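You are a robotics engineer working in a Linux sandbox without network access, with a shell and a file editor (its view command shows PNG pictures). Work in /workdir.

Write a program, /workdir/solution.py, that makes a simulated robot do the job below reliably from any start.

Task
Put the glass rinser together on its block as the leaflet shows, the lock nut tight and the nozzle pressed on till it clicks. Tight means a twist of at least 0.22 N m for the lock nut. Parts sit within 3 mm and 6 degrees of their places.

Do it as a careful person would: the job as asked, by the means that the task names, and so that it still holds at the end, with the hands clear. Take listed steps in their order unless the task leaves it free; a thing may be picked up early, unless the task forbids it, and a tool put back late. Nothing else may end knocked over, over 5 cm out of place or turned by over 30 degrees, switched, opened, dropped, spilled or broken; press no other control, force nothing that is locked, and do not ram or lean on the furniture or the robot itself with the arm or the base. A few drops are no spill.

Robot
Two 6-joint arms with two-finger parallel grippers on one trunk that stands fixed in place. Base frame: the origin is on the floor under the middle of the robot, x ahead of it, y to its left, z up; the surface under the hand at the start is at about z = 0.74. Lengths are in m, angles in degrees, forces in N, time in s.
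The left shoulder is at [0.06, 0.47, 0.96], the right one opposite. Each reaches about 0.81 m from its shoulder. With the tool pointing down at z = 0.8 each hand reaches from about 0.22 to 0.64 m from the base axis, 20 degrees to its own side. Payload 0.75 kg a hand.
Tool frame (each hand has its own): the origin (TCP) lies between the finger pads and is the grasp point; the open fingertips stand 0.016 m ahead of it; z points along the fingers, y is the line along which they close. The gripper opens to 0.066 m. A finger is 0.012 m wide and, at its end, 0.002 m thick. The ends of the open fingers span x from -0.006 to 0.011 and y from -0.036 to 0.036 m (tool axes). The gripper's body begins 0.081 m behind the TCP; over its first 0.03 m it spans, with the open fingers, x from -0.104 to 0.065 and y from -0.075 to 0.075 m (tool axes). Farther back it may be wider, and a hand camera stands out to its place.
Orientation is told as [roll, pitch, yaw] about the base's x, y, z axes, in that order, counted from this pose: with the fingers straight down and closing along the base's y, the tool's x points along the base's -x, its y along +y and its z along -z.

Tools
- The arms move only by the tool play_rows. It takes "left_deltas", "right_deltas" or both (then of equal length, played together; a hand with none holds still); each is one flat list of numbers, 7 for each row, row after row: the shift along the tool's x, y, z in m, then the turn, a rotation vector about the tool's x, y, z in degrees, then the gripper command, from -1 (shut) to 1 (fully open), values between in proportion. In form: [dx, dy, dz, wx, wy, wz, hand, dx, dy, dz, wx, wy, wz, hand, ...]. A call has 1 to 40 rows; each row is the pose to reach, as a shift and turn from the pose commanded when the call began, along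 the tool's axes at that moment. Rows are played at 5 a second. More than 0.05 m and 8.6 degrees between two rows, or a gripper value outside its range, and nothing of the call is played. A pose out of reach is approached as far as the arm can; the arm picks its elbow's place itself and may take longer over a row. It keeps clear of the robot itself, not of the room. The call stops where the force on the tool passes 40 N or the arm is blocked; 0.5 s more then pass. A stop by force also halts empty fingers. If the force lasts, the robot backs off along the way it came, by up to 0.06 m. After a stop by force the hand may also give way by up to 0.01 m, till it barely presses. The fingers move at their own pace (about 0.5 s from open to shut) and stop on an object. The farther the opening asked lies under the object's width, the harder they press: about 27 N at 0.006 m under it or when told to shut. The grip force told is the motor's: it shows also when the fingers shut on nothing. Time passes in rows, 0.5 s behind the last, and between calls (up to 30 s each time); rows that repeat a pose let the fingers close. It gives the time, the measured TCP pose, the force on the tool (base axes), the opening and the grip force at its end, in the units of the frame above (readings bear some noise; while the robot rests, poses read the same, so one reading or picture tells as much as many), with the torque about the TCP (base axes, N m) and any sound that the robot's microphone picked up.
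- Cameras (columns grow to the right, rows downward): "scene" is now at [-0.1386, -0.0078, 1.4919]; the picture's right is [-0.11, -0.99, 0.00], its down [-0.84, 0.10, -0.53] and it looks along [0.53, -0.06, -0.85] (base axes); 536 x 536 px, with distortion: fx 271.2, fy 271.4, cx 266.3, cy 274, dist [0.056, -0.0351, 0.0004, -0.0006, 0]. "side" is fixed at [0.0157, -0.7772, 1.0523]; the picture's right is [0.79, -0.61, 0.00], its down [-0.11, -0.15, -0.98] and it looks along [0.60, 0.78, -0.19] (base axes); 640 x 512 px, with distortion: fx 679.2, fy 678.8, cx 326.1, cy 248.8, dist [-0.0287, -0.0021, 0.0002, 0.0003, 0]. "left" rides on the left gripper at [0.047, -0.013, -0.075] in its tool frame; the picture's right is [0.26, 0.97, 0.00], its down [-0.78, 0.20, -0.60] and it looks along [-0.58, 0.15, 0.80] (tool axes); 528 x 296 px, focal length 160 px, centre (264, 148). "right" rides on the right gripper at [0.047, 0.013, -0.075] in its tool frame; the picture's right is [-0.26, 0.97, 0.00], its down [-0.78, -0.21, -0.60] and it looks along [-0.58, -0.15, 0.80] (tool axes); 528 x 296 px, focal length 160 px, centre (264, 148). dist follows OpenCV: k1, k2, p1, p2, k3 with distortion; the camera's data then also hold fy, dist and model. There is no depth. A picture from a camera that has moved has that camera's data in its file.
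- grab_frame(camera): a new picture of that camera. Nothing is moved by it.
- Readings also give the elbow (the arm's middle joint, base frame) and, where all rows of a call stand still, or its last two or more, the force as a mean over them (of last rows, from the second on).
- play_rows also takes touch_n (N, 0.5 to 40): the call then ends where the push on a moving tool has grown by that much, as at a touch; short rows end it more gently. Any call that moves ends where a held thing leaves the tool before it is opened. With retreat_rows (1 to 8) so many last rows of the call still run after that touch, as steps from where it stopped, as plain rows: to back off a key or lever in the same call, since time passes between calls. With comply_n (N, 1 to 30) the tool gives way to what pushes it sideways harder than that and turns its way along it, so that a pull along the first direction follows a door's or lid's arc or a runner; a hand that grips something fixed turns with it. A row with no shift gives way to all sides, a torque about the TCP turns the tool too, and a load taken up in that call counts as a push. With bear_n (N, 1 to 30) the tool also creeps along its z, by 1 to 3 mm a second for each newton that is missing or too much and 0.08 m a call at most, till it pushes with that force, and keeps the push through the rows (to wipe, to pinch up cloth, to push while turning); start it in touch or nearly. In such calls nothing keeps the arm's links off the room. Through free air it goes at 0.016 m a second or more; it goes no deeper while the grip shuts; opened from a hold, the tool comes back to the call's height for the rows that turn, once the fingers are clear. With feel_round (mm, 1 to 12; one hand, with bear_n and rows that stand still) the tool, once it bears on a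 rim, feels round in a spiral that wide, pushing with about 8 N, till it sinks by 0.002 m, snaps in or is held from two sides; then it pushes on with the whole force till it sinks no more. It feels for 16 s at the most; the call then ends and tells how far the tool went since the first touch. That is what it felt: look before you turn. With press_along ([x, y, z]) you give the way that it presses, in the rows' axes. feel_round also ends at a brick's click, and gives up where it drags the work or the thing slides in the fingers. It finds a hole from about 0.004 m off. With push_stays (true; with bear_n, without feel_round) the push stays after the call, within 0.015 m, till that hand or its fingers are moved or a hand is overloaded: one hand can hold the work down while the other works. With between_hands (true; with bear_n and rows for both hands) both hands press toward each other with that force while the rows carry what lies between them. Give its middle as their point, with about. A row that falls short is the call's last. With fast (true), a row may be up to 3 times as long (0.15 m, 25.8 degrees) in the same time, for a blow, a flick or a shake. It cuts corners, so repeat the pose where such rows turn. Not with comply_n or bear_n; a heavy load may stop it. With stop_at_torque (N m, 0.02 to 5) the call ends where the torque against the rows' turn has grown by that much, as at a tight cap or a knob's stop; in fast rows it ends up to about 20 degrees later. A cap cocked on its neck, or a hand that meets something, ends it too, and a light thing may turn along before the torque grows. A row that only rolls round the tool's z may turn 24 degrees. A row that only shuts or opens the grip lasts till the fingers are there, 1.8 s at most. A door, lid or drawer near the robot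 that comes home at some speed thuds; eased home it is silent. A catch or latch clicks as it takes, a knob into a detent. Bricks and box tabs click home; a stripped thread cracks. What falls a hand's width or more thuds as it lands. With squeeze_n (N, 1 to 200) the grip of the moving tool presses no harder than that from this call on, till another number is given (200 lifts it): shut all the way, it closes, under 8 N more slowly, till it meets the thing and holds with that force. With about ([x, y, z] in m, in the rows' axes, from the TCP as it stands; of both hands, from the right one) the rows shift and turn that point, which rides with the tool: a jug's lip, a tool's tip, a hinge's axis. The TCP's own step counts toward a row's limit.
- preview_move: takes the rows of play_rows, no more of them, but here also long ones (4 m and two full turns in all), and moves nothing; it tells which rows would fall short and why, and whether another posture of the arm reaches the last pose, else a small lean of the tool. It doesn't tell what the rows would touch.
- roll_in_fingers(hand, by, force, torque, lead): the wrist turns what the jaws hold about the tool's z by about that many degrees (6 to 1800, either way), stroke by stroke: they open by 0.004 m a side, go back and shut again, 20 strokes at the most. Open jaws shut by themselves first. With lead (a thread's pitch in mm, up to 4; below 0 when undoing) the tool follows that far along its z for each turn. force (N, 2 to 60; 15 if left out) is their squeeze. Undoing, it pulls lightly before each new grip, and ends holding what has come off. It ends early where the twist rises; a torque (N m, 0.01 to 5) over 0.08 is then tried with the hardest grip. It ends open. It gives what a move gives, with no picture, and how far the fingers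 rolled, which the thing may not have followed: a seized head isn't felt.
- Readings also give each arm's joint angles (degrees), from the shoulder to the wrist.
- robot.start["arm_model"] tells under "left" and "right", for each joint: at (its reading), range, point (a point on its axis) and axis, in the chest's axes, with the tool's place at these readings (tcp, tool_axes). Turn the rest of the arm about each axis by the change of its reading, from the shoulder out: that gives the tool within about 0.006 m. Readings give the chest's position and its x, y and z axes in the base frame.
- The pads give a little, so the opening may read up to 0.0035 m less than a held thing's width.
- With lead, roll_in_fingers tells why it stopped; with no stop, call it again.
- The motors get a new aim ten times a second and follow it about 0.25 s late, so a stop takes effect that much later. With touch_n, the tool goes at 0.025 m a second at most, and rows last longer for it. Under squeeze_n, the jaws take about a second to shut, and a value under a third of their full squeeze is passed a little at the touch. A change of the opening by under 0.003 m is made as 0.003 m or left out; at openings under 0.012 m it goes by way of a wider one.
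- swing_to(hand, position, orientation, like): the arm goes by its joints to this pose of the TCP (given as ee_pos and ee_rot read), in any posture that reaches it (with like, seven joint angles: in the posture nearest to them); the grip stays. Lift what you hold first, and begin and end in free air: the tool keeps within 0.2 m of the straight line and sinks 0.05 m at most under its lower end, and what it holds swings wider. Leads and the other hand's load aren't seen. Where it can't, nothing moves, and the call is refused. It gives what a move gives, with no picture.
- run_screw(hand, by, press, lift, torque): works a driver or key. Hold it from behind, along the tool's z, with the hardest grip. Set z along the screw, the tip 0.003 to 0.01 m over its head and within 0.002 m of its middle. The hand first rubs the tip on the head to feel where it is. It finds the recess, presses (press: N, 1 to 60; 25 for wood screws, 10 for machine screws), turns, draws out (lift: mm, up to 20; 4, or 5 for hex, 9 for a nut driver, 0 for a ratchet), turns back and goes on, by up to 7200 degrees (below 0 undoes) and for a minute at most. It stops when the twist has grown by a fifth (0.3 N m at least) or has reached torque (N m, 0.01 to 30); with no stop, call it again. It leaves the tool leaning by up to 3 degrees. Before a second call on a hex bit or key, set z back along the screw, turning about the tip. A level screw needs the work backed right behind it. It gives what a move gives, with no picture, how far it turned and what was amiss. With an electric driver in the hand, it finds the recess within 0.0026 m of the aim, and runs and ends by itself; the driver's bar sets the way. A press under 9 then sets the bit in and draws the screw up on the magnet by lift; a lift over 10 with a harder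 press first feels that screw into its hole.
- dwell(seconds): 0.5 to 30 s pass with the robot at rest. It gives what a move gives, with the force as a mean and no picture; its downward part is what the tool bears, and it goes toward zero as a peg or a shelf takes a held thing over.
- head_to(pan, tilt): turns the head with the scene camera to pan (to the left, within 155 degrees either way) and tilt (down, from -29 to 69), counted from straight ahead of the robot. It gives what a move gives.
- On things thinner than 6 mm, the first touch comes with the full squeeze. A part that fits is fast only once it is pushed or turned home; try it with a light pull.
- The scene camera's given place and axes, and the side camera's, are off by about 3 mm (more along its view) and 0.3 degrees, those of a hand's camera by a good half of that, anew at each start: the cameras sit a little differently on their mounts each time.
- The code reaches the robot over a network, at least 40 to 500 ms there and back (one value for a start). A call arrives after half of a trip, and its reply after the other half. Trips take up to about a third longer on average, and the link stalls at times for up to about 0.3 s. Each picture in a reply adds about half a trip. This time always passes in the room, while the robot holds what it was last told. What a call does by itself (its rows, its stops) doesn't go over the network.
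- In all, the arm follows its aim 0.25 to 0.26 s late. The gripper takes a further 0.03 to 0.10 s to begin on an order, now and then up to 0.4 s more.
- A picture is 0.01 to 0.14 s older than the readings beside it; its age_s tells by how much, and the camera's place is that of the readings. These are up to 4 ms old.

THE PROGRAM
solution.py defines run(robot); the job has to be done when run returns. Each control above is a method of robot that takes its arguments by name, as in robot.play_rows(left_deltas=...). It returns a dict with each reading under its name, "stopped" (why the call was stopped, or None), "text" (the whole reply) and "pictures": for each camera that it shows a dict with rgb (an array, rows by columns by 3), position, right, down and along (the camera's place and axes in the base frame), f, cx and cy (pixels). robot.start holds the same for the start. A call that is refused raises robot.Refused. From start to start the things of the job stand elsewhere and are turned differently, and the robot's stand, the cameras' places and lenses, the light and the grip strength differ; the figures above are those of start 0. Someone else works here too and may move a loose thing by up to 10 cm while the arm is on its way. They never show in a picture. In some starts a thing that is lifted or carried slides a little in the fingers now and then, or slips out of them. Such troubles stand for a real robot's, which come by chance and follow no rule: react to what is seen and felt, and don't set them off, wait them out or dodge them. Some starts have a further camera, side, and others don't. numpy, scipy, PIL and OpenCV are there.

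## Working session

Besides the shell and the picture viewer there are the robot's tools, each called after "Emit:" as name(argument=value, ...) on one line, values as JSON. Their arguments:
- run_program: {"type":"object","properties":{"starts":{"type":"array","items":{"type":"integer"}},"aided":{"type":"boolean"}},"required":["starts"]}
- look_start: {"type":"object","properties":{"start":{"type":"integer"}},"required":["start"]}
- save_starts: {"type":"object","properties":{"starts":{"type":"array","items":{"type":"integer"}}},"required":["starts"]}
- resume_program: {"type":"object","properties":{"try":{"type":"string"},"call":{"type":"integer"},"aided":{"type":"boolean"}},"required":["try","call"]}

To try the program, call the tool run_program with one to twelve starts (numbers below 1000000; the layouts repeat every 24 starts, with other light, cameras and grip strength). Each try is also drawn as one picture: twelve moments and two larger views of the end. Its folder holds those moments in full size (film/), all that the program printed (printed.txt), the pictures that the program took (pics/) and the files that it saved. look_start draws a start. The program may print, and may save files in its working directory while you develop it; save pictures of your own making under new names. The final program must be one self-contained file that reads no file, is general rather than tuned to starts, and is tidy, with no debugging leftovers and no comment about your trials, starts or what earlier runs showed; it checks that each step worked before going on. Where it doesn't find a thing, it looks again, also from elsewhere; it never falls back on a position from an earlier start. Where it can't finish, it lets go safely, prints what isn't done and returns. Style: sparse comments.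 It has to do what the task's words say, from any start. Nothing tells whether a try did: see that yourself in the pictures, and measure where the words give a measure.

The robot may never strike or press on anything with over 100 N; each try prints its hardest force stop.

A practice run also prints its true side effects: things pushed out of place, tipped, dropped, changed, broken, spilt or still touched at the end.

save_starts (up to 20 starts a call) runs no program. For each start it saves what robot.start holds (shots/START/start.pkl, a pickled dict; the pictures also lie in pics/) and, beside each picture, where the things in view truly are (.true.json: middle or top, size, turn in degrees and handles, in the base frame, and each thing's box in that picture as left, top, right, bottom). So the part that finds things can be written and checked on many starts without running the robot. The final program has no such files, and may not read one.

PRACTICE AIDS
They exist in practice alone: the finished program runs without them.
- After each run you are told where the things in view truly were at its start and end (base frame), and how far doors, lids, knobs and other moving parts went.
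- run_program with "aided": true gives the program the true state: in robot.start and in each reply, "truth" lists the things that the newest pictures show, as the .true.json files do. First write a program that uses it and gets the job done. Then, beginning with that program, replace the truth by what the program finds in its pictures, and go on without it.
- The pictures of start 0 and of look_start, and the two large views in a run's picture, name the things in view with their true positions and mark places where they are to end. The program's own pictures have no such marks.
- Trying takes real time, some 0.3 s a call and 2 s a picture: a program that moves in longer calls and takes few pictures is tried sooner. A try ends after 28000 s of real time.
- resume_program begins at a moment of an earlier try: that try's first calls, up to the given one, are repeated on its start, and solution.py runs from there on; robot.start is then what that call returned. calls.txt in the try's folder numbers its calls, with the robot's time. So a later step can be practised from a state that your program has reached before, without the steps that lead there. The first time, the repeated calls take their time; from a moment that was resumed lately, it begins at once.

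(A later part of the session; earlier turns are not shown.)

```bash
cd /workdir; cat src/arm.py src/grasp.py src/devlog.py src/devtail.py; cat src/shapes.py
```

```text
# ---------------------------------------------------------------- arms
SAG = np.array([0, 2.55, 2.1, 3, 3, 0]) * DEG
FRICTION = np.array([0.3, 0.25, 0.25, 0.05, 0.1, 0.2]) * DEG
LOAD_FRICTION = np.array([0, 1.0, 0.8, 0, 0, 0]) * DEG
STIFFNESS = np.array([90, 265, 227, 40, 37, 20])
OPEN = 0.066


class Mishap(Exception):
    """A step went wrong, and may be tried again."""


def between(start, goal, shares):
    turn, shift = rotvec(goal[:3, :3] @ start[:3, :3].T), goal[:3, 3] - start[:3, 3]
    return [frame(rot(turn * s) @ start[:3, :3], start[:3, 3] + shift * s) for s in shares]


def steps(start, goal, length, angle):
    step = inverse(start) @ goal
    return int(np.ceil(max(np.linalg.norm(step[:3, 3]) / length, np.linalg.norm(rotvec(step[:3, :3])) / angle, 1e-6)))


def eased(start, goal, speed):
    t = np.linspace(0, 1, max(steps(start, goal, speed * 0.2 / 1.5, 7 * DEG / 1.5), 2) + 1)[1:]
    return between(start, goal, 3 * t ** 2 - 2 * t ** 3)


class Arm:
    """Brings a soft arm to true poses, by aiming ahead of its sag and friction."""

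    def __init__(self, robot, hand):
        self.robot, self.hand, self.reply = robot, hand, robot.start
        picture = robot.start['pictures'][hand]
        self.linkage = Linkage(hand, inverse(read_pose(robot.start, hand)) @ camera_pose(picture))
        self.aim, self.goal, self.opening, self.snapped = self.q, self.q, OPEN, False
        self.trim, self.way, self.borne = np.zeros(3), np.zeros(6), np.zeros(6)

    @property
    def q(self):
        return joints(self.hand, read_pose(self.reply, self.hand))

    @property
    def pose(self):
        return self.linkage.tool(self.q)

    @property
    def target(self):
        return self.linkage.tool(self.goal)

    @property
    def width(self):
        return self.reply[self.hand + '_grip_width']

    @property
    def twist(self):
        return self.reply[self.hand + '_moment'][2]

    def lead(self, q, push=(0, 0, 0)):
        """How far the aim has to lie ahead of the joints, for them to go on turning and to push with that force."""
        tool, points, axes = chain(self.hand, q)
        lever = np.cross(axes, points[3] + 0.1 * tool[:3, 2] - points)[:, 2]
        return (SAG * lever + self.way * (FRICTION + LOAD_FRICTION * abs(lever)) - self.borne +
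                np.cross(axes, tool[:3, 3] - points) @ push / STIFFNESS)

    def command(self, control, **arguments):
        self.reply = getattr(self.robot, control)(**arguments)
        self.snapped |= any(line.startswith('heard') and ('snap' in line or 'click' in line)
                            for line in self.reply['text'].splitlines())
        if self.reply['stopped']:
            self.aim, self.goal, self.way = self.q, self.q, np.zeros(6)
            self.borne = self.borne + self.lead(self.q)
            if 'stop_at_torque' not in arguments:
                raise Mishap(self.reply['stopped'])

    def play(self, aims, turn=8.3 * DEG, **options):
        start = last = forward(self.hand, self.aim)
        poses = []
        for T in [forward(self.hand, aim) for aim in aims]:
            poses += between(last, T, np.linspace(0, 1, steps(last, T, 0.048, turn) + 1)[1:])
            last = T
        for first in range(0, len(poses), 40):
            rows = []
            for T in poses[first:first + 40]:
                step = inverse(start) @ T
                rows += [*step[:3, 3], *np.degrees(rotvec(step[:3, :3])), 2 * self.opening / OPEN - 1]
            self.command('play_rows', **{self.hand + '_deltas': [float(v) for v in rows]}, **options)
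            start = T
        self.aim = aims[-1]

    def follow(self, poses, pushes=(0, 0, 0), rest=1, **options):
        last, aims = self.goal, []
        for T, push in zip(poses, np.broadcast_to(pushes, (len(poses), 3))):
            self.goal = self.linkage.readings(T)
            turning = abs(self.goal - last) > 0.02 * DEG
            self.way, last = np.where(turning, np.sign(self.goal - last), self.way), np.where(turning, self.goal, last)
            q = self.linkage.readings(shifted(T, rot_z(self.goal[0]) @ self.trim))
            aims.append(q + self.lead(q, push))
        self.robot.note.update(goal=self.goal, way=self.way, aim=aims[-1], hand=self.hand, trim=self.trim)  # dev
        self.play(aims + aims[-1:] * rest, **options)

    def move(self, *goals, speed=0.2, **options):
        self.follow(sum((eased(a, b, speed) for a, b in zip((self.target,) + goals, goals)), []), **options)

    def miss(self, point):
        return apply(self.pose, point) - apply(self.target, point)

    def settle(self, goal, point, within, hop, tries=10):
        """Come down on the goal again and again, till this point of the tool lands close enough to its place."""
        aside = rot_z(self.goal[0])[:, 1] * 0.3 * MM
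        for k in range(tries):
            self.move(shifted(goal, hop + aside), goal, speed=0.03)
            miss = self.miss(point)
            self.trim = np.clip(self.trim - 0.5 * np.clip(miss @ rot_z(self.goal[0]), -3 * MM, 3 * MM), -6 * MM, 6 * MM)
            say('    settle', miss @ rot_z(self.goal[0]) / MM, 'trim', self.trim / MM)  # dev
            if np.linalg.norm(miss * [1, 1, 0.3]) < within * (1 + 1.5 * (k / tries) ** 2):
                break

    def press(self, *forces):
        """Bear down with one force after the other, from the height that the tool has reached."""
        here = shifted(self.target, UP * self.miss(np.zeros(3)))
        self.goal = self.linkage.readings(shifted(here, UP * 5 * MM))
        self.follow([here] * len(forces), -np.outer(forces, UP))

    def relax(self):
        """Stop aiming ahead of the friction, so that the arm does not creep on while the fingers work."""
        self.way = np.zeros(6)
        self.follow([self.target])

    def swing(self, goal):
        self.goal, self.way = self.linkage.readings(goal), np.zeros(6)
        self.borne, self.trim = np.zeros(6), np.zeros(3)
        self.aim = self.goal + self.lead(self.goal)
        T = forward(self.hand, self.aim)
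        angles = Rotation.from_matrix(T[:3, :3] @ DOWN_POSE).as_euler('xyz', degrees=True)
        self.command('swing_to', hand=self.hand, position=T[:3, 3].tolist(), orientation=angles.tolist())

    def roll(self, by, rate, **options):
        rows = [[0, 0, 0, 0, 0, float(a / DEG), 2 * self.opening / OPEN - 1]
                for a in np.linspace(0, by, max(int(np.ceil(abs(by) / (0.2 * rate))), 1) + 1)[1:]]
        self.aim, self.goal = self.aim + np.eye(6)[5] * by, self.goal + np.eye(6)[5] * by
        self.command('play_rows', **{self.hand + '_deltas': sum(rows, [])}, **options)

    def grip(self, opening, **options):
        self.opening = opening
        self.play([self.aim] * 2, **options)

# ---------------------------------------------------------------- holds
# hand: the one that looks for it first; width, pad: its width and the pads' height where it is held;
# on: the part that it goes on; entry, depths, seat: the height over the table where its foot meets that part,
# the stages by which it is led on from there, and where it ends. In mm and N.
Part = namedtuple('Part', 'hand width pad squeeze on entry depths seat')
PARTS = {'body': Part('left', 25, 37, 25, 'block', 40, (3, 9), 26),
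         'ball': Part('left', 12, 6, 8, 'body', 76, (0,), 30),
         'spring': Part('left', 12, 12, 6, 'body', 76, (5,), 42),
         'plunger': Part('left', 9, 45, 15, 'body', 76, (3, 10), 60),
         'seal': Part('left', 50, 1.5, 5, 'body', 76, (2, 8, 16), 56),
         'dish': Part('right', 4, 10, 27, 'body', 76, (2.5, 11), 60),
         'washer': Part('left', 40, 1, 10, 'body', 76, (2.5, 5), 64),
         'nut': Part('left', 38, 7, 20, 'body', 76, (3,), 75),
         'boot': Part('left', 27, 9, 6, 'plunger', 96, (5, 13), 79),
         'star': Part('right', 7, 2, 27, 'plunger', 114, (2, 6, 14), 95.5),
         'nozzle': Part('right', 17, 9, 27, 'plunger', 114, (2, 6), 104)}
TIP, PAD = np.array([1, 0, 16.6]) * MM, np.array([1, 0, 12.6]) * MM
HOUSINGS = [np.array(list(product(*spans))) * MM for spans in (((-104, 68), (-75, 75), (-150, -81)),
                                                                ((30, 68), (-38, 38), (-81, -62)))]
BULK = np.array(list(product((-58, 15), (-49, 49), (-141, -97)))) * MM
DECK_EDGE = np.array([0.194, np.inf, 0.878])
REACH = 0.586
STATION = np.array([0.335, 0.005, TABLE])


def gripper(*openings):
    """Convex pieces that hold the hand while its fingers go between these openings; the blades come first."""
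    return [np.vstack([both_fingers(piece, w)[side] for w in openings]) for piece in FINGER for side in (0, 1)] + HOUSINGS


def slant(T):
    return np.arccos(np.clip(-T[2, 2], -1, 1))


def tipped(held, hold):
    """Whether a part has tipped in the fingers since it was held like that."""
    return (hold @ held)[2, 2] < np.cos(10 * DEG)


def strain(arm, T):
    """How awkward a pose is for the arm, which has to keep the bulk of its hand off the robot's own deck."""
    q = arm.linkage.readings(T)
    gap = (apply(forward(arm.hand, q) if T[0, 3] < 0.4 else T, BULK) - DECK_EDGE).max(1).min() / MM
    q = q / DEG
    if (stretch(arm.hand, T) > REACH or gap < 3 or q[1] > 68 or q[2] > 155 or not 15 < q[4] < 115 or
            abs(q[3]) > 100 or abs(q[5]) > 125):
        return np.inf
    return 0.03 * abs(q[5]) + 0.03 * abs(q[3]) + 0.3 * max(35 - q[4], 0) + 0.6 * max(20 - gap, 0)


def facing(hand, p, distance, turn=0.0, lean=0.0, yaw=None):
    """The tool pointing at p from that far, leaning more if the arm's reach asks for it."""
    for tilt in np.arange(lean, 70 * DEG, DEG):
        T = tool_pose(p, bearing(hand, p) if yaw is None else yaw, tilt) @ frame(rot_z(-turn), [0, 0, -distance])
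        if stretch(hand, T) < REACH - 5 * MM:
            break
    return T


def setting(arm, held, p, yaws=np.arange(0, 360, 10) * DEG):
    """The easiest turn in which the hand can lower a part upright through p, and its strain."""
    strains = [max(strain(arm, frame(rot_z(yaw), p + UP * z) @ inverse(held)) for z in (0.012, -0.012)) for yaw in yaws]
    return rot_z(yaws[np.argmin(strains)]), min(strains)


def holds(hand, thing):
    """Tool poses in the part's own frame, with the pads on it."""
    pad = UP * PARTS[thing.name].pad * MM
    for yaw in np.arange(0, 360, 72 if thing.name == 'star' else 10) * DEG:
        out = {'dish': [0, 0.0606 * SIDE[hand], 0], 'star': [0.023, 0, 0]}.get(thing.name, [0, 0, 0])
        for lean in np.arange(-20, 45, 4) if upright(thing.pose) else np.arange(-135, 136, 5):
            yield tool_pose(pad + rot_z(yaw) @ out, yaw, lean * DEG) @ frame(p=-PAD)


def fit_to_mount(arm, name, hold, leeway=0):
    """Whether the part can go on the stack as it is held."""
    most = {'nozzle': 10, 'spring': 58, 'plunger': 58, 'body': 58, 'boot': 52}.get(name, 45) + leeway
    return slant(hold) < most * DEG and setting(arm, inverse(hold), STATION + UP * PARTS[name].entry * MM)[1] < 20 + leeway


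def best_hold(arm, thing, bench, clear_of_floor):
    """The hold and the opening that keep the hand farthest from other things, at the least lean."""
    width, options = PARTS[thing.name].width * MM, []
    floor = bench.floor(thing.middle[None], thing.name)[0]
    points = bench.obstacles(thing)
    points = points[near(thing.middle, 0.2, points)]
    for gap, gap_cost in ((6 * MM, 0), (3.5 * MM, 4)):
        opening = max(width + 2 * gap, 13 * MM)
        pieces = gripper(width, opening)
        planes = [ConvexHull(piece).equations for piece in pieces]
        for hold, aside in product(holds(arm.hand, thing), (0, -2.5, 2.5)):
            T = thing.pose @ hold @ frame(p=[aside * MM, 0, 0])
            if slant(T) < 45 * DEG and abs(T[2, 1]) < 0.4:
                lift = max(floor + clear_of_floor - apply(T, np.vstack(pieces[:2]))[:, 2].min(), 0)
                T = shifted(T, UP * lift)
                cost = (max(strain(arm, T), strain(arm, shifted(T, UP * 0.02))) + 30 * abs(T[2, 1]) + gap_cost +
                        (0.1 * slant(T) + 0.2 * slant(hold)) / DEG + 0.4 * (lift / MM) ** 2 + 2 * abs(aside))
                if cost < np.inf and apply(T, np.vstack(pieces[2:]))[:, 2].min() > floor + 8 * MM:
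                    options.append((cost, T, opening, planes))
    best = np.inf, None, None
    for cost, T, opening, planes in sorted(options, key=lambda option: option[0]):
        if cost > best[0]:
            break
        seen, hold = apply(inverse(T), points), inverse(thing.pose) @ T
        clear = min((seen @ p[:, :3].T + p[:, 3]).max(1).min() - 3 * MM * (k > 1) for k, p in enumerate(planes))
        cost += 1.5 * max(5 - clear / MM, 0) ** 2
        if cost < best[0]:
            cost += 25 * (not fit_to_mount(arm, thing.name, hold))
        if cost < best[0]:
            best = cost, hold, opening
            info = clear / MM, slant(T) / DEG, slant(hold) / DEG, joints(arm.hand, T)[5] / DEG, opening / MM, apply(hold, PAD) / MM  # dev
    if best[1] is None:
        raise Mishap(f'the {thing.name} lies out of reach')
    say('  hold cost', best[0], 'clear, slant, lean, q5, opening, pad', *info)  # dev
    return best[1:]

import resource, pickle, time, base64, traceback
STATE = None
LINES = []
def say(*a):
    LINES.append(' '.join(np.array2string(np.asarray(x, float), precision=1, suppress_small=True, max_line_width=200) if isinstance(x, np.ndarray) else '%.4g' % x if isinstance(x, float) else str(x) for x in a))
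def fmt(T): return '%s tilt %s' % ((T[:3, 3] * 1e3).round(1), np.degrees(np.arcsin(np.clip(T[:2, 2], -1, 1))).round(1))
NAMES={'holding block':'block','valve body':'body','valve ball':'ball','valve spring':'spring','plunger':'plunger','rubber seal':'seal','drip dish':'dish','fibre washer':'washer','lock nut':'nut','rubber boot':'boot','press star':'star','spray nozzle':'nozzle'}
TRUTH = {}
def tpose(n):
    t=TRUTH[n]; return frame(rot_z(np.radians(t['yaw']+90*(n[:4]=='tray'))),[*t['centre'][:2],t['foot_top_z'][0]])
def tr(n):
    t=TRUTH.get(n); return '<%s %s %s t%s y%s>'%(n,[round(v*1e3) for v in t['centre']],[round(v*1e3) for v in t['foot_top_z']],t['tilt'],t['yaw']) if t else ''
class Logged:
    def __init__(s, robot):
        s.r = robot; s.start = robot.start; s.Refused = robot.Refused; s.log = [('start', {}, s.strip(robot.start), {})]; s.note = {}; s.t0 = time.time(); s.states = {}
    def strip(s, r):
        for t in r.get('truth',[]):
            n='tray'+'LR'[t['centre'][1]<0] if t['name']=='parts tray' else NAMES.get(t['name'])
            if n: TRUTH[n]=t
        d = {k: v for k, v in r.items() if k not in ('pictures',)}
        d['pictures'] = {c: {k: v for k, v in p.items() if k != 'rgb'} for c, p in r.get('pictures', {}).items()}
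        return d
    def __getattr__(s, n):
        f = getattr(s.r, n)
        def g(**k):
            r = f(**k); s.note['wall'] = time.time() - s.t0; s.log.append((n, k, s.strip(r), dict(s.note)))
            for l in r.get('text', '').split('\n'):
                if not l.startswith(('left_', 'right_', 'left j', 'right j', 'chest', 'head', 'time', 'taken', 'stops so')) and l: say('   !', len(s.log) - 1, l)
            return r
        return g
    def save(s):
        pickle.dump(s.log, open('log.pkl', 'wb')); pickle.dump(s.states, open('states.pkl', 'wb')); open('dev.txt', 'w').write('\n'.join(LINES) + '\nMB %d wall %d sim %s\n' % (resource.getrusage(0).ru_maxrss / 1024, time.time() - s.t0, [e[2]['time_s'] for e in s.log if 'time_s' in e[2]][-1]))

# dev tail
def off(t, view=None):
    P = t.placed(view) if view else t.pose; T = TRUTH.get(t.name)
    if not T: return ''
    m = apply(P, UP * t.shape.height / 2 + [.0045 * (t.name == 'star'), 0, 0]); s = 'at %s err %s tilt %.0f/%s' % (np.round(np.array(T['centre']) * 1e3).astype(int), ((m - T['centre']) * 1e3).round(1), np.degrees(np.arccos(np.clip(P[2, 2], -1, 1))), T['tilt'])
    return s + (' yawerr %.0f' % wrap(heading(P) / DEG - T['yaw'], 60) if t.name in HEXAGONS else '')
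def report(b, n):
    say('  found' if n in b.things else '  NOT found', n, off(b[n]) if n in b.things else tr(n), *['%d,%d%s' % (e * 100, c * 100, '' if upright(t.pose) else 'L') for e, c, t in sorted(b.tried, key=lambda x: -x[0] ** 2 * x[1])[:3]])
def _keep(s, tag):
    tag = tag.replace('fit the ', '').replace(' ', '_'); s.robot.note['tag'] = tag; b = s.bench
    while tag in s.robot.states: tag += '+'
    s.robot.states[tag] = pickle.dumps(dict(call=len(s.robot.log) - 1, tag=tag, things={t.name: (t.pose, t.hand) for t in b}, whites=b.whites, stack=b.stack, hand=s.arm.hand, truth=TRUTH,
        job={k: v for k, v in s.__dict__.items() if k not in ('robot', 'bench', 'arms', 'arm', 'held', 'stack_views')},
        arms={h: dict(d={k: v for k, v in a.__dict__.items() if k not in ('robot', 'linkage')}, m=a.linkage.told_mount, v=[a.linkage.offsets.value, a.linkage.foot_error.value, a.linkage.mount_error.value]) for h, a in s.arms.items()}))
    say('STATE', tag, len(s.robot.log) - 1, 't', s.arm.reply['time_s']); s.robot.save()
    if tag == UNTIL: raise SystemExit
def _restore(s, S):
    b = s.bench; TRUTH.update(S['truth'])
    for h, d in S['arms'].items():
        a = s.arms[h]; a.__dict__.update(d['d']); a.linkage = l = Linkage(h, d['m']); l.offsets.value, l.foot_error.value, l.mount_error.value = d['v']
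    for n, (P, h) in S['things'].items():
        t = b.things[n] = Thing(n, SHAPES.get(n, LEAFLET if n == 'leaflet' else TRAY), P, h)
        if h: s.held = t
    b.whites, b.stack, s.arm = S['whites'], S['stack'], s.arms[S['hand']]; s.__dict__.update(S['job'])
def _resume(s, todo):
    global JOB
    JOB = s
    if not STATE: return todo
    _restore(s, STATE); tag = STATE['tag'].rstrip('+').replace('_held', '').replace('click', 'nozzle')
    if STATE['tag'].rstrip('+').endswith('_held'):
        pick, held = s.pick, s.held; s.held = None; s.stack_views = [None]
        def once(name): s.held = held; del s.pick
        s.pick = once; s.hand_for = lambda name, usual: (s.__dict__.pop('hand_for'), s.arm.hand)[1]
    return todo[[t[0].replace('fit the ', '').replace(' ', '_') for t in todo].index(tag):]
Job.keep, Job.resume, Job.trial = _keep, _resume, lambda *a: None
if STATE:
    def _arm(s, robot, hand): s.robot, s.hand, s.snapped = robot, hand, False
    Arm.__init__ = _arm
UNTIL = None
_run = run
def run(robot):
    robot = Logged(robot)
    try:
        _run(robot)
    except SystemExit: pass
    except Exception: say(traceback.format_exc()); print('CRASH')
    finally: robot.save()

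# ---------------------------------------------------------------- the parts


def polygon(corners, z):
    return [[(*a, z), (*b, z)] for a, b in zip(corners, np.roll(corners, -1, 0))]


def hexagon(flats):
    return [flats / np.sqrt(3) * rot_z((k + 0.5) * np.pi / 3)[:2, 0] for k in range(6)]


def tray_rim(x, y, z, corner=20):
    return ([[(s * x, corner - y, z), (s * x, y - corner, z)] for s in (-1, 1)] +
            [[(corner - x, s * y, z), (x - corner, s * y, z)] for s in (-1, 1)])


def star_pads(near, far, half, z):
    edges = [[(near, half, z), (far, half, z)], [(near, -half, z), (far, -half, z)], [(far, -half, z), (far, half, z)]]
    return np.concatenate([np.array(edges) @ rot_z(k * 0.4 * np.pi).T for k in range(5)])


class Tray(Shape):
    def curves(self, eye):
        """Each side shows its foot from outside and its lip from inside."""
        outside = [(eye - lip[0]) @ unit(lip.mean(0) * [1, 1, 0]) > 0.1 * eye[2] for lip in self.lines[:4]]
        return [], [self.lines[i + 4 * int(out)] for i, out in enumerate(outside)]


def ring(inner, outer, height, **more):
    return Shape([(0, inner, outer), (height, inner, outer)], **more)


TRAY = Tray(lines=tray_rim(132.6, 122.6, 11.6) + tray_rim(132.7, 122.7, 0.4))
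CARD = [(0, -210, 0), (0, 210, 0), (135, 210, 265), (135, -210, 265)]
LEAFLET = Shape(lines=list(zip(CARD, np.roll(CARD, 1, 0))))
CARD_FACE = np.vstack([np.linspace((0, y, 0), (135, y, 265), 25) for y in range(-210, 211, 12)]) * MM
# The cups and ribs of the left tray.
FITTINGS = np.vstack([ring(0, r, top).skin + np.array([x, y, 0]) * MM
                      for x, y, r, top in ((0, 80, 11, 16), (-80.5, 70, 10, 9), (-80, 0, 6, 8))] +
                     [Shape(lines=[[(-15, y + side, z), (15, y + side, z)] for side in (-2.5, 2.5) for z in (8, 13)]).skin
                      for y in (19, -15, -62, -90)])
DISH_FLOOR = ring(0, 55, 4).skin
SHAPES = {
    'block': Shape([(2, 0, 59.7), (39, 0, 59.7)], polygon(hexagon(30), 39.7)),
    'body': Shape([(0, 0, 13.8), (26.4, 0, 13.8), (26.4, 0, 20), (29.5, 0, 20), (29.5, 7.8, 12.4), (47.5, 7.8, 12.4),
                   (50, 7.8, 11.35)], polygon(hexagon(28), 0) + [[(*c, 0), (*c, 26.4)] for c in hexagon(28)],
                  faint=[(0, 1), (1, 1), (4, 0), (5, 0), (5, 1)]),
    'ball': Shape([(0, 0, 2), (3, 0, 5), (9, 0, 5), (12, 0, 2)], spheres=[(6, 5.8)], faint=[(k, 1) for k in range(4)]),
    'spring': ring(4.5, 6, 18),
    'plunger': Shape([(0, 0, 6.9), (36, 0, 6.9), (36, 0, 4.5), (52.7, 0, 4.5), (54, 0, 3.5)]),
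    'seal': ring(13, 24.8, 4),
    'dish': Shape([(0, 13, 63.6), (4, 13, 63.6), (4, 60.8, 63.6), (20, 60.8, 63.6)], faint=[(1, 1), (2, 1)]),
    'washer': ring(12.85, 19.8, 3),
    'nut': ring(12.66, 18.65, 12),
    'boot': ring(7.2, 13.4, 16),
    'star': ring(4.8, 11.8, 8, lines=star_pads(16, 47.5, 3, 7), faint=[(0, 0), (0, 1)]),
    # The smaller sphere is the bright disc in which the nozzle's dome mirrors the room.
    'nozzle': Shape([(0, 0, 8.4), (14.5, 0, 8.4), (23, 0, 2)], spheres=[(14.5, 8.4), (20.3, 5.9)], faint=[(1, 1), (2, 1)])}
```

```bash
cd /workdir; ls runs/056_start154 runs/056_start154/film | head -40; cat runs/056_start154/printed.txt | head -40; cat dev/boot.py dev/cock.py; cat src/exp25.py src/exp24.py; cat dev/mk.py
```

```text
runs/056_start154:
calls.txt
film
film.png
pics
printed.txt
solution.py

runs/056_start154/film:
00_0s.png
01_40s.png
02_65s.png
03_143s.png
04_220s.png
05_281s.png
06_400s.png
07_506s.png
08_701s.png
09_968s.png
10_1079s.png
11_1204s.png
The rinser is together: the lock nut took 0.37 N m and the nozzle clicked.
from util import *
for d in sorted(glob.glob(f'/workdir/runs/{sys.argv[1]}_start*')):
    run=os.path.basename(d); T={}; out=[]; last=None; lt=None
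    for i,(n,k,r,note) in enumerate(load(run)):
        for t in r.get('truth',[]): T[t['name']]=t
        b=T.get('rubber boot'); u=T.get('lock nut')
        if n=='grab_frame' and b and u and .82<b['centre'][2]<.834 and abs(b['centre'][1]-u['centre'][1])<.004:
            key=(round(b['centre'][2]*1e3)-800,b['tilt'],int(wrap(b['yaw']-u['yaw'],36)))
            tag=note['tag'].rstrip('+')
            if last is None or key[0]!=last[0] or abs(key[1]-last[1])>2 or abs(key[2]-last[2])>2:
                out.append(('' if tag==lt else tag[:6]+' ')+'%d/t%d/y%d/p%d'%(*key,T['plunger']['tilt'])); last=key; lt=tag
    if out: print(run[9:],' '.join(out[:9]))
import glob,re,sys
rows=[]
for f in sorted(glob.glob('/workdir/runs/0%s_start*/dev.txt'%sys.argv[1])):
    L=open(f).read().split('\n')
    for i,l in enumerate(L):
        if l.startswith('  SEATED? boot'):
            h=[x for x in L[max(i-4,0):i] if x.startswith('  in hand')]
            if not h: continue
            P=r'at \[(.*?)\] err \[(.*?)\] tilt (\d+)/(\d+)'
            a=re.search(P,h[-1]); b=re.search(P,l); p=[re.search(P,x) for x in L[i:i+8] if x.startswith('  stack plunger')]
            rows.append((int(a.group(1).split()[2]),'%s rel z %s zerr %5.1f tilt %s/%s | seated z %s tilt %s/%s high %5.1f e %s | plunger %s'%(f[14:26],a.group(1).split()[2],float(a.group(2).split()[2]),a.group(3),a.group(4),b.group(1).split()[2],b.group(3),b.group(4),float(l.split()[7]),l.split()[3][:4],'%s/%s'%p[0].group(3,4) if p else '')))
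for r in sorted(rows): print(r[1])
def _rel(s, tag):
    s.look(); T = TRUTH; ax = np.array(T['nut']['centre'])
    say('REL', tag, s.arm.reply['time_s'], *[(n, ((np.array(T[n]['centre']) - ax) * 1e3).round().astype(int).tolist(), T[n]['tilt'], T[n]['yaw']) for n in ('nozzle', 'plunger', 'boot')])
def _chk(s):
    s.view_stack(); s.follow_stack(); arm = s.arm; _rel(s, 'start')
    for rep in range(2):
        for aside in (-45, 45):
            p = s.axis + UP * 0.114
            T = facing(arm.hand, p, PAD[2], yaw=bearing(arm.hand, p) + aside * DEG)
            arm.opening = 0.032
            s.travel(shifted(T, UP * 0.01))
            arm.settle(T, PAD, 0.5 * MM, UP * 0.008)
            arm.grip(0, squeeze_n=5); _rel(s, 'pinched %d slant %d' % (aside, slant(T) / DEG))
            arm.grip(0.032); _rel(s, 'open')
            s.rise(); _rel(s, 'risen')
        for k in range(3):
            arm.command('dwell', seconds=10); _rel(s, 'dwell')
    raise SystemExit
Job.check_rinser = _chk

def _trial(self, entry):
    for x, y, t in [(0,0,0),(1,0,0),(-1,0,3),(0,1,-3),(0,-1,0),(0.7,0.7,5),(-0.7,-0.7,-5),(0,0,0)]:
        ok = self.goes_in(shifted(entry @ frame(rot_z(t * DEG)), [x * MM, y * MM, 0]))
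        say('TRIAL', (x, y, t), ok)
        if ok:
            self.arm.move(shifted(self.arm.target, UP * (PARTS[self.held.name].depths[-1] + 6) * MM), speed=0.02); self.check_hold()
    raise SystemExit
Job.trial = _trial
import sys,pickle,base64
# mk.py [@run:tag] [until=tag] [+extra]
files='kin vis shapes search arm grasp devlog job devtail'.split()+[a[1:] for a in sys.argv[1:] if a[0]=='+']
s=''.join(open(f'/workdir/src/{f}.py').read() for f in files)
for a in sys.argv[1:]:
    if a[0]=='@':
        run,tag=a[1:].split(':'); b=pickle.load(open(f'/workdir/runs/{run}/states.pkl','rb'))[tag]
        s=s.replace('STATE = None','STATE = pickle.loads(base64.b64decode(%r))'%base64.b64encode(b)); print('resume',run,'call',pickle.loads(b)['call']+len(open(f'/workdir/runs/{run}/calls.txt').readlines())-len(pickle.load(open(f'/workdir/runs/{run}/log.pkl','rb')))+1)
    if a.startswith('until='): s=s.replace('UNTIL = None','UNTIL = %r'%a[6:])
open('/workdir/solution.py','w').write(s); compile(s,'solution','exec')
```

View /workdir/runs/056_start154/film.png

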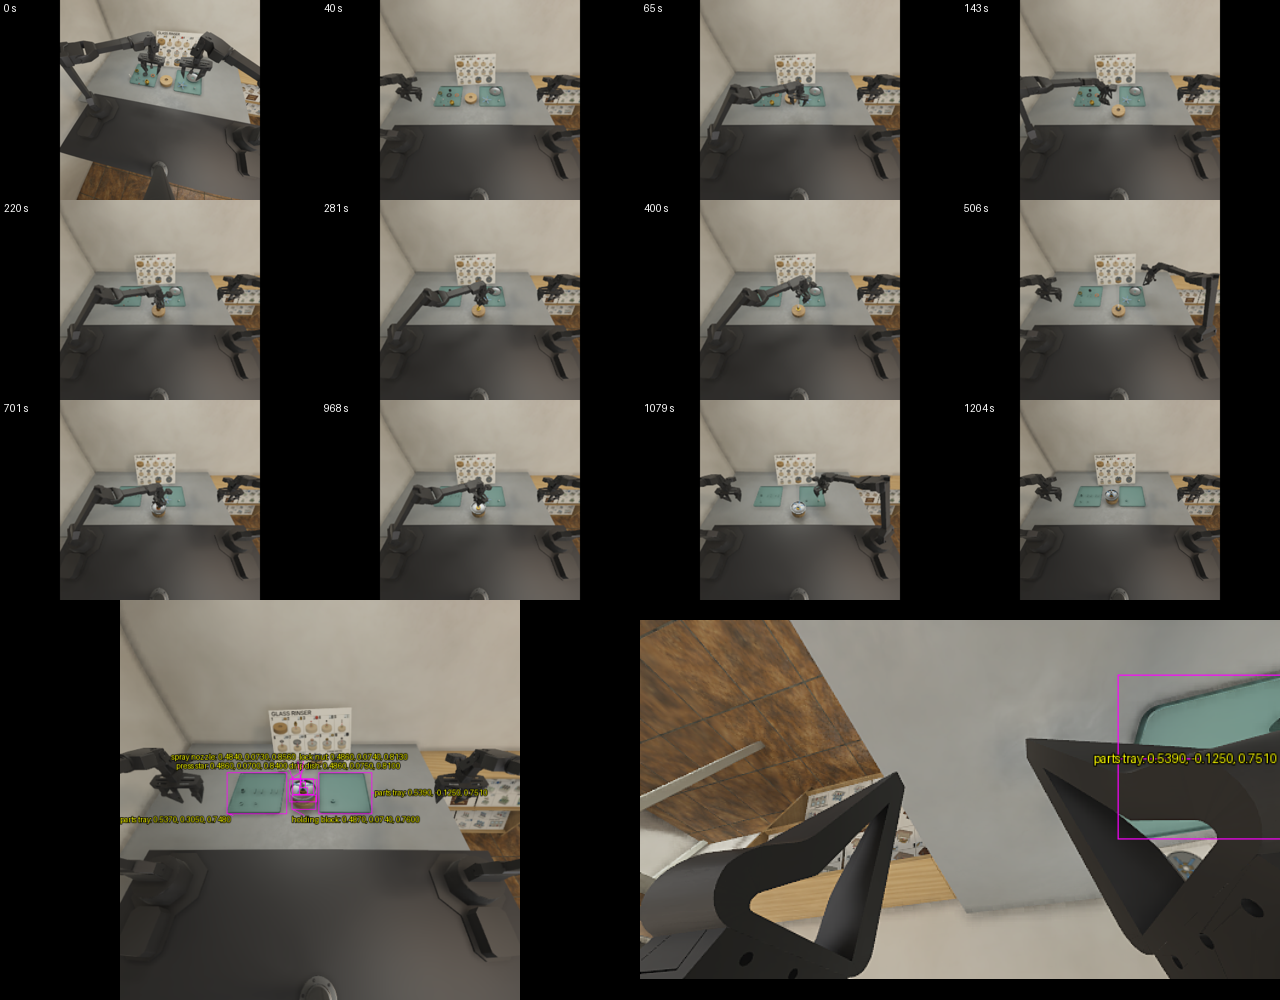

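```bash
cd /workdir/dev; python3 cock.py '5[0124]'; grep -B12 -A3 'SEATED? boot' ../runs/054_start140/dev.txt | cut -c1-220
```

```text
051_start124 rel z 828 zerr   1.0 tilt 4/4 | seated z 827 tilt 3/0 high   1.5 e 0.76 | plunger 3/2
054_start145 rel z 828 zerr   1.2 tilt 3/4 | seated z 827 tilt 1/0 high   0.1 e 0.76 | plunger 0/1
052_start126 rel z 829 zerr   0.1 tilt 3/4 | seated z 827 tilt 2/0 high   0.5 e 0.80 | plunger 6/4
050_start102 rel z 830 zerr   0.0 tilt 4/4 | seated z 827 tilt 1/0 high  -0.2 e 0.77 | plunger 1/1
050_start104 rel z 830 zerr  -0.1 tilt 3/4 | seated z 827 tilt 3/4 high  -0.9 e 0.76 | plunger 4/3
050_start106 rel z 830 zerr   0.6 tilt 3/4 | seated z 827 tilt 2/2 high   0.9 e 0.74 | plunger 4/4
050_start107 rel z 830 zerr   1.4 tilt 5/5 | seated z 827 tilt 2/5 high   0.4 e 0.72 | plunger 4/1
050_start108 rel z 830 zerr  -0.2 tilt 4/4 | seated z 827 tilt 3/4 high  -0.3 e 0.73 | plunger 2/2
051_start112 rel z 830 zerr   0.8 tilt 3/4 | seated z 827 tilt 1/0 high   0.1 e 0.79 | plunger 4/4
051_start125 rel z 830 zerr   0.1 tilt 3/3 | seated z 827 tilt 3/3 high   1.3 e 0.80 | plunger 3/3
052_start127 rel z 830 zerr   0.2 tilt 2/3 | seated z 827 tilt 4/0 high  -0.5 e 0.73 | plunger 4/4
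054_start136 rel z 830 zerr   0.0 tilt 2/3 | seated z 827 tilt 1/0 high   0.4 e 0.83 | plunger 4/4
054_start146 rel z 830 zerr   0.2 tilt 4/4 | seated z 827 tilt 1/0 high  -0.3 e 0.73 | plunger 2/3
054_start149 rel z 830 zerr  -0.4 tilt 4/4 | seated z 827 tilt 1/0 high   0.2 e 0.84 | plunger 1/2
050_start118 rel z 831 zerr  -0.4 tilt 2/3 | seated z 827 tilt 3/0 high   0.0 e 0.75 | plunger 3/4
051_start111 rel z 831 zerr   0.7 tilt 2/3 | seated z 827 tilt 1/0 high   1.1 e 0.81 | plunger 5/4
051_start114 rel z 831 zerr   0.6 tilt 1/1 | seated z 827 tilt 1/0 high   0.5 e 0.66 | plunger 4/4
051_start120 rel z 831 zerr  -0.0 tilt 4/3 | seated z 827 tilt 3/0 high  -0.2 e 0.76 | plunger 4/4
051_start121 rel z 831 zerr  -0.0 tilt 3/3 | seated z 827 tilt 2/0 high   1.0 e 0.81 | plunger 1/4
051_start122 rel z 831 zerr   0.1 tilt 3/4 | seated z 827 tilt 1/3 high   0.5 e 0.74 | plunger 2/3
052_start128 rel z 831 zerr  -0.8 tilt 5/4 | seated z 827 tilt 3/0 high  -0.0 e 0.72 | plunger 5/5
052_start134 rel z 831 zerr   0.3 tilt 3/3 | seated z 827 tilt 2/0 high   1.4 e 0.76 | plunger 3/4
052_start142 rel z 831 zerr  -0.2 tilt 3/4 | seated z 827 tilt 5/3 high  -1.1 e 0.77 | plunger 4/2
052_start143 rel z 831 zerr  -0.8 tilt 4/4 | seated z 827 tilt 5/7 high  -0.5 e 0.78 | plunger 1/1
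054_start137 rel z 831 zerr  -0.5 tilt 3/4 | seated z 827 tilt 4/5 high   0.2 e 0.86 | plunger 2/1
050_start103 rel z 832 zerr   0.5 tilt 3/4 | seated z 827 tilt 3/4 high   0.2 e 0.84 | plunger 3/2
050_start105 rel z 832 zerr   0.1 tilt 2/4 | seated z 827 tilt 5/5 high  -0.5 e 0.73 | plunger 2/2
050_start110 rel z 832 zerr  -0.6 tilt 2/4 | seated z 826 tilt 3/7 high  -0.9 e 0.69 | plunger 0/2
050_start116 rel z 832 zerr   0.5 tilt 1/2 | seated z 827 tilt 4/5 high   0.4 e 0.82 | plunger 2/1
051_start113 rel z 832 zerr  -0.4 tilt 3/5 | seated z 827 tilt 1/0 high  -0.6 e 0.87 | plunger 3/4
051_start115 rel z 832 zerr   0.5 tilt 2/2 | seated z 827 tilt 2/4 high   0.7 e 0.82 | plunger 2/2
052_start130 rel z 832 zerr   0.1 tilt 3/3 | seated z 827 tilt 1/0 high   0.7 e 0.85 | plunger 3/5
052_start132 rel z 832 zerr  -1.3 tilt 4/5 | seated z 827 tilt 2/0 high  -0.8 e 0.70 | plunger 4/4
052_start140 rel z 832 zerr   0.6 tilt 2/3 | seated z 827 tilt 1/0 high   0.7 e 0.82 | plunger 3/3
054_start133 rel z 832 zerr   0.2 tilt 2/3 | seated z 827 tilt 1/0 high  -0.4 e 0.79 | plunger 4/4
054_start139 rel z 832 zerr   0.3 tilt 3/3 | seated z 827 tilt 1/0 high   0.6 e 0.80 | plunger 4/4
054_start147 rel z 832 zerr   0.5 tilt 2/3 | seated z 827 tilt 3/4 high   0.2 e 0.76 | plunger 1/1
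054_start148 rel z 832 zerr   1.1 tilt 2/3 | seated z 827 tilt 2/0 high   1.5 e 0.86 | plunger 3/4
051_start109 rel z 833 zerr   0.3 tilt 2/3 | seated z 827 tilt 1/2 high   0.0 e 0.82 | plunger 4/5
051_start123 rel z 833 zerr  -1.7 tilt 3/3 | seated z 826 tilt 0/6 high  -0.5 e 0.71 | plunger 1/1
052_start129 rel z 833 zerr  -1.4 tilt 8/4 | seated z 826 tilt 6/8 high  -0.3 e 0.81 | plunger 2/2
052_start131 rel z 833 zerr  -1.3 tilt 2/3 | seated z 826 tilt 3/6 high  -0.9 e 0.78 | plunger 2/1
052_start141 rel z 833 zerr  -0.8 tilt 0/1 | seated z 827 tilt 1/0 high  -0.3 e 0.78 | plunger 4/4
054_start138 rel z 833 zerr  -1.0 tilt 1/1 | seated z 826 tilt 4/6 high  -0.2 e 0.77 | plunger 1/1
054_start144 rel z 834 zerr  -0.6 tilt 3/5 | seated z 827 tilt 2/0 high  -0.9 e 0.78 | plunger 4/4grep: ../runs/054_start140/dev.txt: No such file or directory
```

```bash
cd /workdir/dev; for s in 138 137 139 147; do echo == $s; awk '/STATE boot_held/{p=1} p{print} /SEATED\? boot/{if(p)exit}' ../runs/054_start$s/dev.txt | cut -c1-230; grep -B6 'STATE boot_held' ../runs/054_start$s/dev.txt | cut -c1-200; done; cat util.py; sed -n 1,108p ../src/kin.py
```

```text
== 138
STATE boot_held 443 t 1094
  in hand [-0.4  0.1  0.4 -0.2 -0.8 -0. ] 0.8404 at [342   2 874] err [ 0.7 -1.  -1.2] tilt 1/1
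  in hand [-0.4  0.   0.4  0.  -0.7 -0. ] 0.8404 at [342   1 872] err [ 0.5 -0.5 -0.7] tilt 0/1
    settle [-1.   0.2 -1.3] trim [-0.5  0.5 -0.6]
    settle [-0.3 -0.  -0.2] trim [-0.4  0.5 -0.5]
    settle [-0.2  0.9  0.4] trim [-0.3  0.1 -0.8]
    settle [ 0.2 -0.2 -0.3] trim [-0.4  0.2 -0.6]
  in hand [ 0.  -0.1  0.1  0.1 -1.   0. ] 0.6802 at [344   3 833] err [ 0.4 -0.7 -1. ] tilt 1/1
  down 13 short 1.093 [1.1 1.  0.7] [0.1, -0.4, 2.9] <boot [344, 3, 833] [824, 841] t1 y-110.0> <plunger [345, 2, 827] [799, 854] t6 y60.0>
  SEATED? boot 0.7797 0.7797 tint 0.8069829 high -0.2344 at [346   0 826] err [-0.5  1.9  0.7] tilt 4/6
    settle [ 1.  -0.1  2.1] trim [-0.8  0.4 -1.5]
    settle [ 0.5 -0.5 -0.4] trim [-1.   0.6 -1.3]
  flats boot [25.8 25.4 24.8 25.2 26.  25.9] 0.2493 err 2.237 [0.1 1.  1.9]
  at boot at [654 184 752] err [-0.2  2.   1.4] tilt 0/0
  grip 23.5 3.5
  in hand [-2.8  0.1  1.2  0.7 -0.  -0. ] 0.8262 at [655 184 776] err [ 0.9  2.2 -0.7] tilt 1/0
STATE boot_held 443 t 1094
== 137
STATE boot_held 477 t 1142
  in hand [ 0.  -0.1 -0.3  0.8 -2.2  0. ] 0.5618 at [338  -3 875] err [ 1.1  3.5 -0.7] tilt 3/2
  in hand [-0.1 -0.1  0.1  0.8 -2.3  0. ] 0.6854 at [339  -2 872] err [ 0.6  3.5 -0.7] tilt 0/4
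    settle [-0.1  0.3 -0.8] trim [0.  0.3 0.2]
    settle [ 0.3 -0.   1. ] trim [-0.1  0.3 -0.3]
  in hand [ 0.2 -0.3 -0.4  0.6  0.4  0. ] 0.6096 at [341   0 831] err [ 0.7  3.5 -0.5] tilt 3/4
  down 13 short -0.441 [ 1.2  1.2 -0.8] [-1.2, 1.5, 1.0] <boot [341, 0, 831] [822, 840] t4 y-142.0> <plunger [341, 0, 827] [799, 854] t4 y-98.0>
  SEATED? boot 0.8682 0.8682 tint 0.82793504 high 0.152 at [342   0 827] err [0.1 3.6 0.1] tilt 4/5
  over boot 0.8211 at [577 254 752] err [-2.   6.8  1. ] tilt 0/0
    settle [-0.1  0.  -0.2] trim [-0.   0.5 -0.2]
  flats boot [24.9 25.3 25.7 25.8 25.6 24.7] 0.2751 err -0.03255 [ 1.8 -0.   1.5]
  at boot at [578 256 752] err [-1.5  6.4  1. ] tilt 0/0
  grip 23.8 3.3
  in hand [-2.1 -0.   0.4  1.7 -1.5  0. ] 0.7222 at [577 255 777] err [-0.9  5.9 -2. ] tilt 2/3
STATE boot_held 477 t 1142
== 139
STATE boot_held 461 t 998
  in hand [-0.1 -0.   0.2 -0.2 -0.4 -0. ] 0.7094 at [344   7 877] err [-0.9  2.1 -1.9] tilt 0/3
  in hand [-0.1 -0.   0.2 -0.2 -0.4 -0. ] 0.6897 at [344   7 875] err [-1.   2.  -1.7] tilt 0/3
    settle [ 0.4  1.2 -1.6] trim [1.1 0.  1.9]
    settle [ 1.  -1.4  0.6] trim [0.6 0.7 1.6]
    settle [1.4 0.7 1.5] trim [-0.2  0.4  0.9]
    settle [-1.2  0.5 -2.1] trim [0.4 0.1 2. ]
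    settle [-1.  -0.5  0.6] trim [0.9 0.4 1.7]
    settle [0.7 0.2 1.8] trim [0.6 0.2 0.7]
    settle [1.1 0.3 1.6] trim [ 0.1  0.1 -0. ]
    settle [ 0.2  0.5 -1.4] trim [-0.  -0.2  0.6]
  in hand [ 0.7 -0.2 -1.3 -0.1  2.4 -0. ] 0.7968 at [346   8 832] err [-2.1  2.4  0.3] tilt 3/3
  down 13 short 1.404 [ 1.   0.4 -0.3] [2.9, -4.0, 2.0] <boot [346, 8, 832] [823, 841] t3 y-117.0> <plunger [346, 8, 827] [799, 854] t5 y177.0>
  SEATED? boot 0.8034 0.8034 tint 0.79674995 high 0.5923 at [347   7 827] err [-2.4  2.7  0.5] tilt 1/0
    settle [-0.7 -1.  -0.1] trim [0.7 0.6 0.5]
    settle [-1.1 -0.1 -1.1] trim [1.3 0.6 1.1]
  flats boot [25.1 25.5 25.8 26.  25.6 24.8] 0.2754 err -1.124 [1.4 0.5 2.5]
  at boot at [578 428 748] err [-4.6  4.2 -0.3] tilt 0/0
  grip 23.2 4.9
  in hand [ 0.2 -0.1  0.7  0.8 -2.3 -0. ] 0.6108 at [577 424 772] err [-3.8  4.8 -1.2] tilt 2/1
STATE boot_held 461 t 998
== 147
STATE boot_held 452 t 954
  in hand [ 0.2 -0.1 -0.6  0.  -0.9  0. ] 0.7448 at [348  10 874] err [-2.1 -0.5  1.2] tilt 1/2
  in hand [ 0.1 -0.  -0.3 -0.  -0.9  0. ] 0.7777 at [349  10 872] err [-2.4 -0.6  0.5] tilt 0/3
    settle [-1.1  0.3 -2.4] trim [0.6 0.2 1.1]
    settle [ 0.2  0.1 -0.1] trim [0.5 0.1 1.1]
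    settle [ 0.8 -0.4  1.2] trim [0.1 0.3 0.5]
    settle [ 0.  -0.5 -0.8] trim [0.1 0.6 0.9]
  in hand [ 0.3 -0.1 -0.6 -0.3  0.9  0. ] 0.5563 at [347  11 832] err [-1.8 -0.8  0.5] tilt 2/3
  down 13 short 1.569 [0.1 0.4 1.4] [-1.7, 0.7, 2.1] <boot [347, 11, 832] [823, 840] t3 y121.0> <plunger [347, 11, 827] [799, 854] t5 y89.0>
  SEATED? boot 0.7604 0.7604 tint 0.8225344 high 0.1886 at [346  10 827] err [-2.5 -0.7  0.2] tilt 3/4
  over boot 0.8317 at [449 419 748] err [-4.7 -0.5  1.3] tilt 0/0
    settle [-0.1 -0.2 -1.3] trim [ 0.1  0.3 -0.1]
  flats boot [25.  24.9 25.5 25.4 25.4 25.4] 0.1412 err 2.445 [-0.4  0.6  0.3]
  at boot at [449 419 748] err [-4.8 -0.   1.3] tilt 0/0
  grip 23.5 4.2
  in hand [-1.5 -0.1  1.5  0.2 -2.   0. ] 0.8105 at [450 418 772] err [-3.7  0.2  0.4] tilt 2/0
STATE boot_held 452 t 954
import sys,pickle,glob,json,os
sys.path.insert(0,'/workdir/src'); sys.path.insert(0,'/workdir/dev')
from kin import *
np.set_printoptions(precision=4,suppress=True,linewidth=180)
def load(run): return pickle.load(open(f'/workdir/runs/{run}/log.pkl','rb'))
def camT(p): return frame(np.array([p['right'],p['down'],p['along']]).T,p['position'])
def montage(ims,cols,out='/workdir/dev/m.png',scale=1):
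    ims=[cv2.imread(i) if isinstance(i,str) else i for i in ims]
    if scale!=1: ims=[cv2.resize(i,None,fx=scale,fy=scale,interpolation=cv2.INTER_CUBIC if scale>1 else cv2.INTER_AREA) for i in ims]
    h=max(i.shape[0] for i in ims); w=max(i.shape[1] for i in ims)
    ims=[cv2.copyMakeBorder(i,0,h-i.shape[0],0,w-i.shape[1],cv2.BORDER_CONSTANT) for i in ims]
    while len(ims)%cols: ims.append(np.zeros_like(ims[0]))
    cv2.imwrite(out,np.vstack([np.hstack(ims[i:i+cols]) for i in range(0,len(ims),cols)]))
def label(im,t):
    im=im.copy(); cv2.putText(im,t,(3,14),0,0.45,(0,0,0),3); cv2.putText(im,t,(3,14),0,0.45,(0,255,255),1); return im
def plot(series,w=620,h=260,title='',lines=True):
    im=np.full((h,w,3),255,np.uint8); cols=[(200,0,0),(0,0,220),(0,150,0),(0,140,220),(150,0,150),(0,0,0),(150,150,0),(120,120,120)]
    X=np.concatenate([np.asarray(s[0],float) for s in series]); Y=np.concatenate([np.asarray(s[1],float) for s in series])
    x0,x1,y0,y1=X.min(),X.max()+1e-9,Y.min(),Y.max()+1e-9
    def ticks(a,b):
        st=10**np.floor(np.log10((b-a)/2)); st*=1 if (b-a)/st<8 else 2
        return np.arange(np.ceil(a/st)*st,b,st)
    fx=lambda x:int(40+(x-x0)/(x1-x0)*(w-50)); fy=lambda y:int(h-20-(y-y0)/(y1-y0)*(h-35))
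    for t in ticks(x0,x1): cv2.line(im,(fx(t),0),(fx(t),h-15),(225,225,225)); cv2.putText(im,f'{t:.4g}' if abs(t)>1e-9 else '0',(fx(t)-8,h-4),0,0.35,(0,0,0))
    for t in ticks(y0,y1): cv2.line(im,(35,fy(t)),(w,fy(t)),(225,225,225)); cv2.putText(im,f'{t:.4g}' if abs(t)>1e-9 else '0',(1,fy(t)+4),0,0.35,(0,0,0))
    for i,s in enumerate(series):
        P=[(fx(a),fy(b)) for a,b in zip(s[0],s[1])]
        if lines: cv2.polylines(im,[np.array(P)],False,cols[i%8],1,cv2.LINE_AA)
        for p in P: cv2.circle(im,p,2,cols[i%8],-1)
    cv2.putText(im,title,(45,12),0,0.45,(0,0,0)); return im
def shots(run):
    """list of dict(cam,file,pic,truth,note,read) for every grab_frame"""
    log=load(run); files=sorted(glob.glob(f'/workdir/runs/{run}/pics/*.png'),key=lambda f:int(os.path.basename(f).split('_')[0])); files=[f for f in files if not os.path.basename(f).startswith('000_')]
    out=[]; last=log[0][2]
    grabs=[i for i,e in enumerate(log) if e[0]=='grab_frame']
    files=files[len(files)-len(grabs):]
    for i,(n,k,r,note) in enumerate(log):
        if 'left_ee_pos' in r: last=r
        if n=='grab_frame':
            f=files[len(out)]; c=k['camera']; assert c in f
            out.append(dict(cam=c,file=f,pic=r['pictures'][c],truth={t['name']+('' if t['name']!='parts tray' else 'LR'[t['centre'][1]<0]):t for t in r.get('truth',[])},note=note,read=last,call=i))
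    return out
def project(p,X,C=None):
    C=camT(p) if C is None else C
    x=apply(inverse(C),X); return x[...,:2]/x[...,2:]*p['f']+[p['cx'],p['cy']]
def crop(im,c,r,size):
    M=np.array([[size/2/r,0,size/2-c[0]*size/2/r],[0,size/2/r,size/2-c[1]*size/2/r]])
    return cv2.warpAffine(im,M,(size,size),flags=cv2.INTER_CUBIC)
from collections import namedtuple
from itertools import product

import cv2
import numpy as np
from scipy.spatial import ConvexHull
from scipy.spatial.transform import Rotation

# ---------------------------------------------------------------- geometry
UP = np.array([0.0, 0.0, 1.0])
DOWN_POSE = np.diag([-1.0, 1.0, -1.0])
SIDE = {'left': 1.0, 'right': -1.0}
UPPER, CRANK, FORE, HAND = 0.30585, np.radians(11.227), 0.3, 0.1997


def rot(vector):
    return cv2.Rodrigues(np.asarray(vector, float))[0]


def rotvec(R):
    return Rotation.from_matrix(R).as_rotvec()


def rot_y(a):
    c, s = np.cos(a), np.sin(a)
    return np.array([[c, 0, s], [0, 1, 0], [-s, 0, c]])


def rot_z(a):
    c, s = np.cos(a), np.sin(a)
    return np.array([[c, -s, 0], [s, c, 0], [0, 0, 1]])


def frame(R=np.eye(3), p=(0, 0, 0)):
    T = np.eye(4)
    T[:3, :3], T[:3, 3] = R, p
    return T


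def inverse(T):
    return frame(T[:3, :3].T, -T[:3, :3].T @ T[:3, 3])


def apply(T, points):
    return np.asarray(points) @ T[:3, :3].T + T[:3, 3]


def shifted(T, by):
    return frame(T[:3, :3], T[:3, 3] + by)


def wrap(angle, period=2 * np.pi):
    return (angle + period / 2) % period - period / 2


def unit(v):
    return v / np.maximum(np.linalg.norm(v, axis=-1, keepdims=True), 1e-12)


def shoulder(hand):
    return np.array([0.06, 0.47 * SIDE[hand], 0.96])


def chain(hand, q):
    """Tool frame, and the points and axes of the six joints."""
    p = shoulder(hand)
    R1 = rot_z(q[0])
    elbow = p + R1 @ rot_y(q[1] + CRANK)[:, 2] * UPPER
    R3 = R1 @ rot_y(q[1] + q[2])
    wrist = elbow + R3[:, 2] * FORE
    R5 = R3 @ rot_z(q[3]) @ rot_y(q[4])
    tool = frame(R5 @ rot_z(q[5]), wrist + R5[:, 2] * HAND)
    points = np.array([p, p, elbow, wrist, wrist, wrist])
    axes = np.array([UP, R1[:, 1], R1[:, 1], R3[:, 2], R5[:, 1], R5[:, 2]])
    return tool, points, axes


def forward(hand, q):
    return chain(hand, q)[0]


def stretch(hand, T):
    return np.linalg.norm(T[:3, 3] - HAND * T[:3, 2] - shoulder(hand))


def joints(hand, T):
    w = T[:3, 3] - HAND * T[:3, 2] - shoulder(hand)
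    d = min(np.linalg.norm(w), UPPER + FORE - 1e-6)
    q0 = np.arctan2(w[1], w[0])
    bend = np.arccos((d * d - UPPER ** 2 - FORE ** 2) / (2 * UPPER * FORE))
    lean = np.arctan2(np.hypot(w[0], w[1]), w[2]) - np.arctan2(FORE * np.sin(bend), UPPER + FORE * np.cos(bend))
    M = (rot_z(q0) @ rot_y(lean + bend)).T @ T[:3, :3]
    return np.array([q0, lean - CRANK, bend + CRANK, np.arctan2(M[1, 2], M[0, 2]),
                     np.arccos(np.clip(M[2, 2], -1, 1)), np.arctan2(M[2, 1], -M[2, 0])])


def read_pose(reply, hand):
    R = Rotation.from_euler('xyz', reply[hand + '_ee_rot'], degrees=True).as_matrix()
    return frame(R @ DOWN_POSE, reply[hand + '_ee_pos'])


def tool_pose(p, yaw, lean=0.0):
    """Fingers down, leaning so that they point along yaw; they close across it."""
    return frame(rot_z(yaw) @ rot_y(-lean) @ DOWN_POSE, p)


def bearing(hand, p):
    return np.arctan2(p[1] - shoulder(hand)[1], p[0] - shoulder(hand)[0])
```

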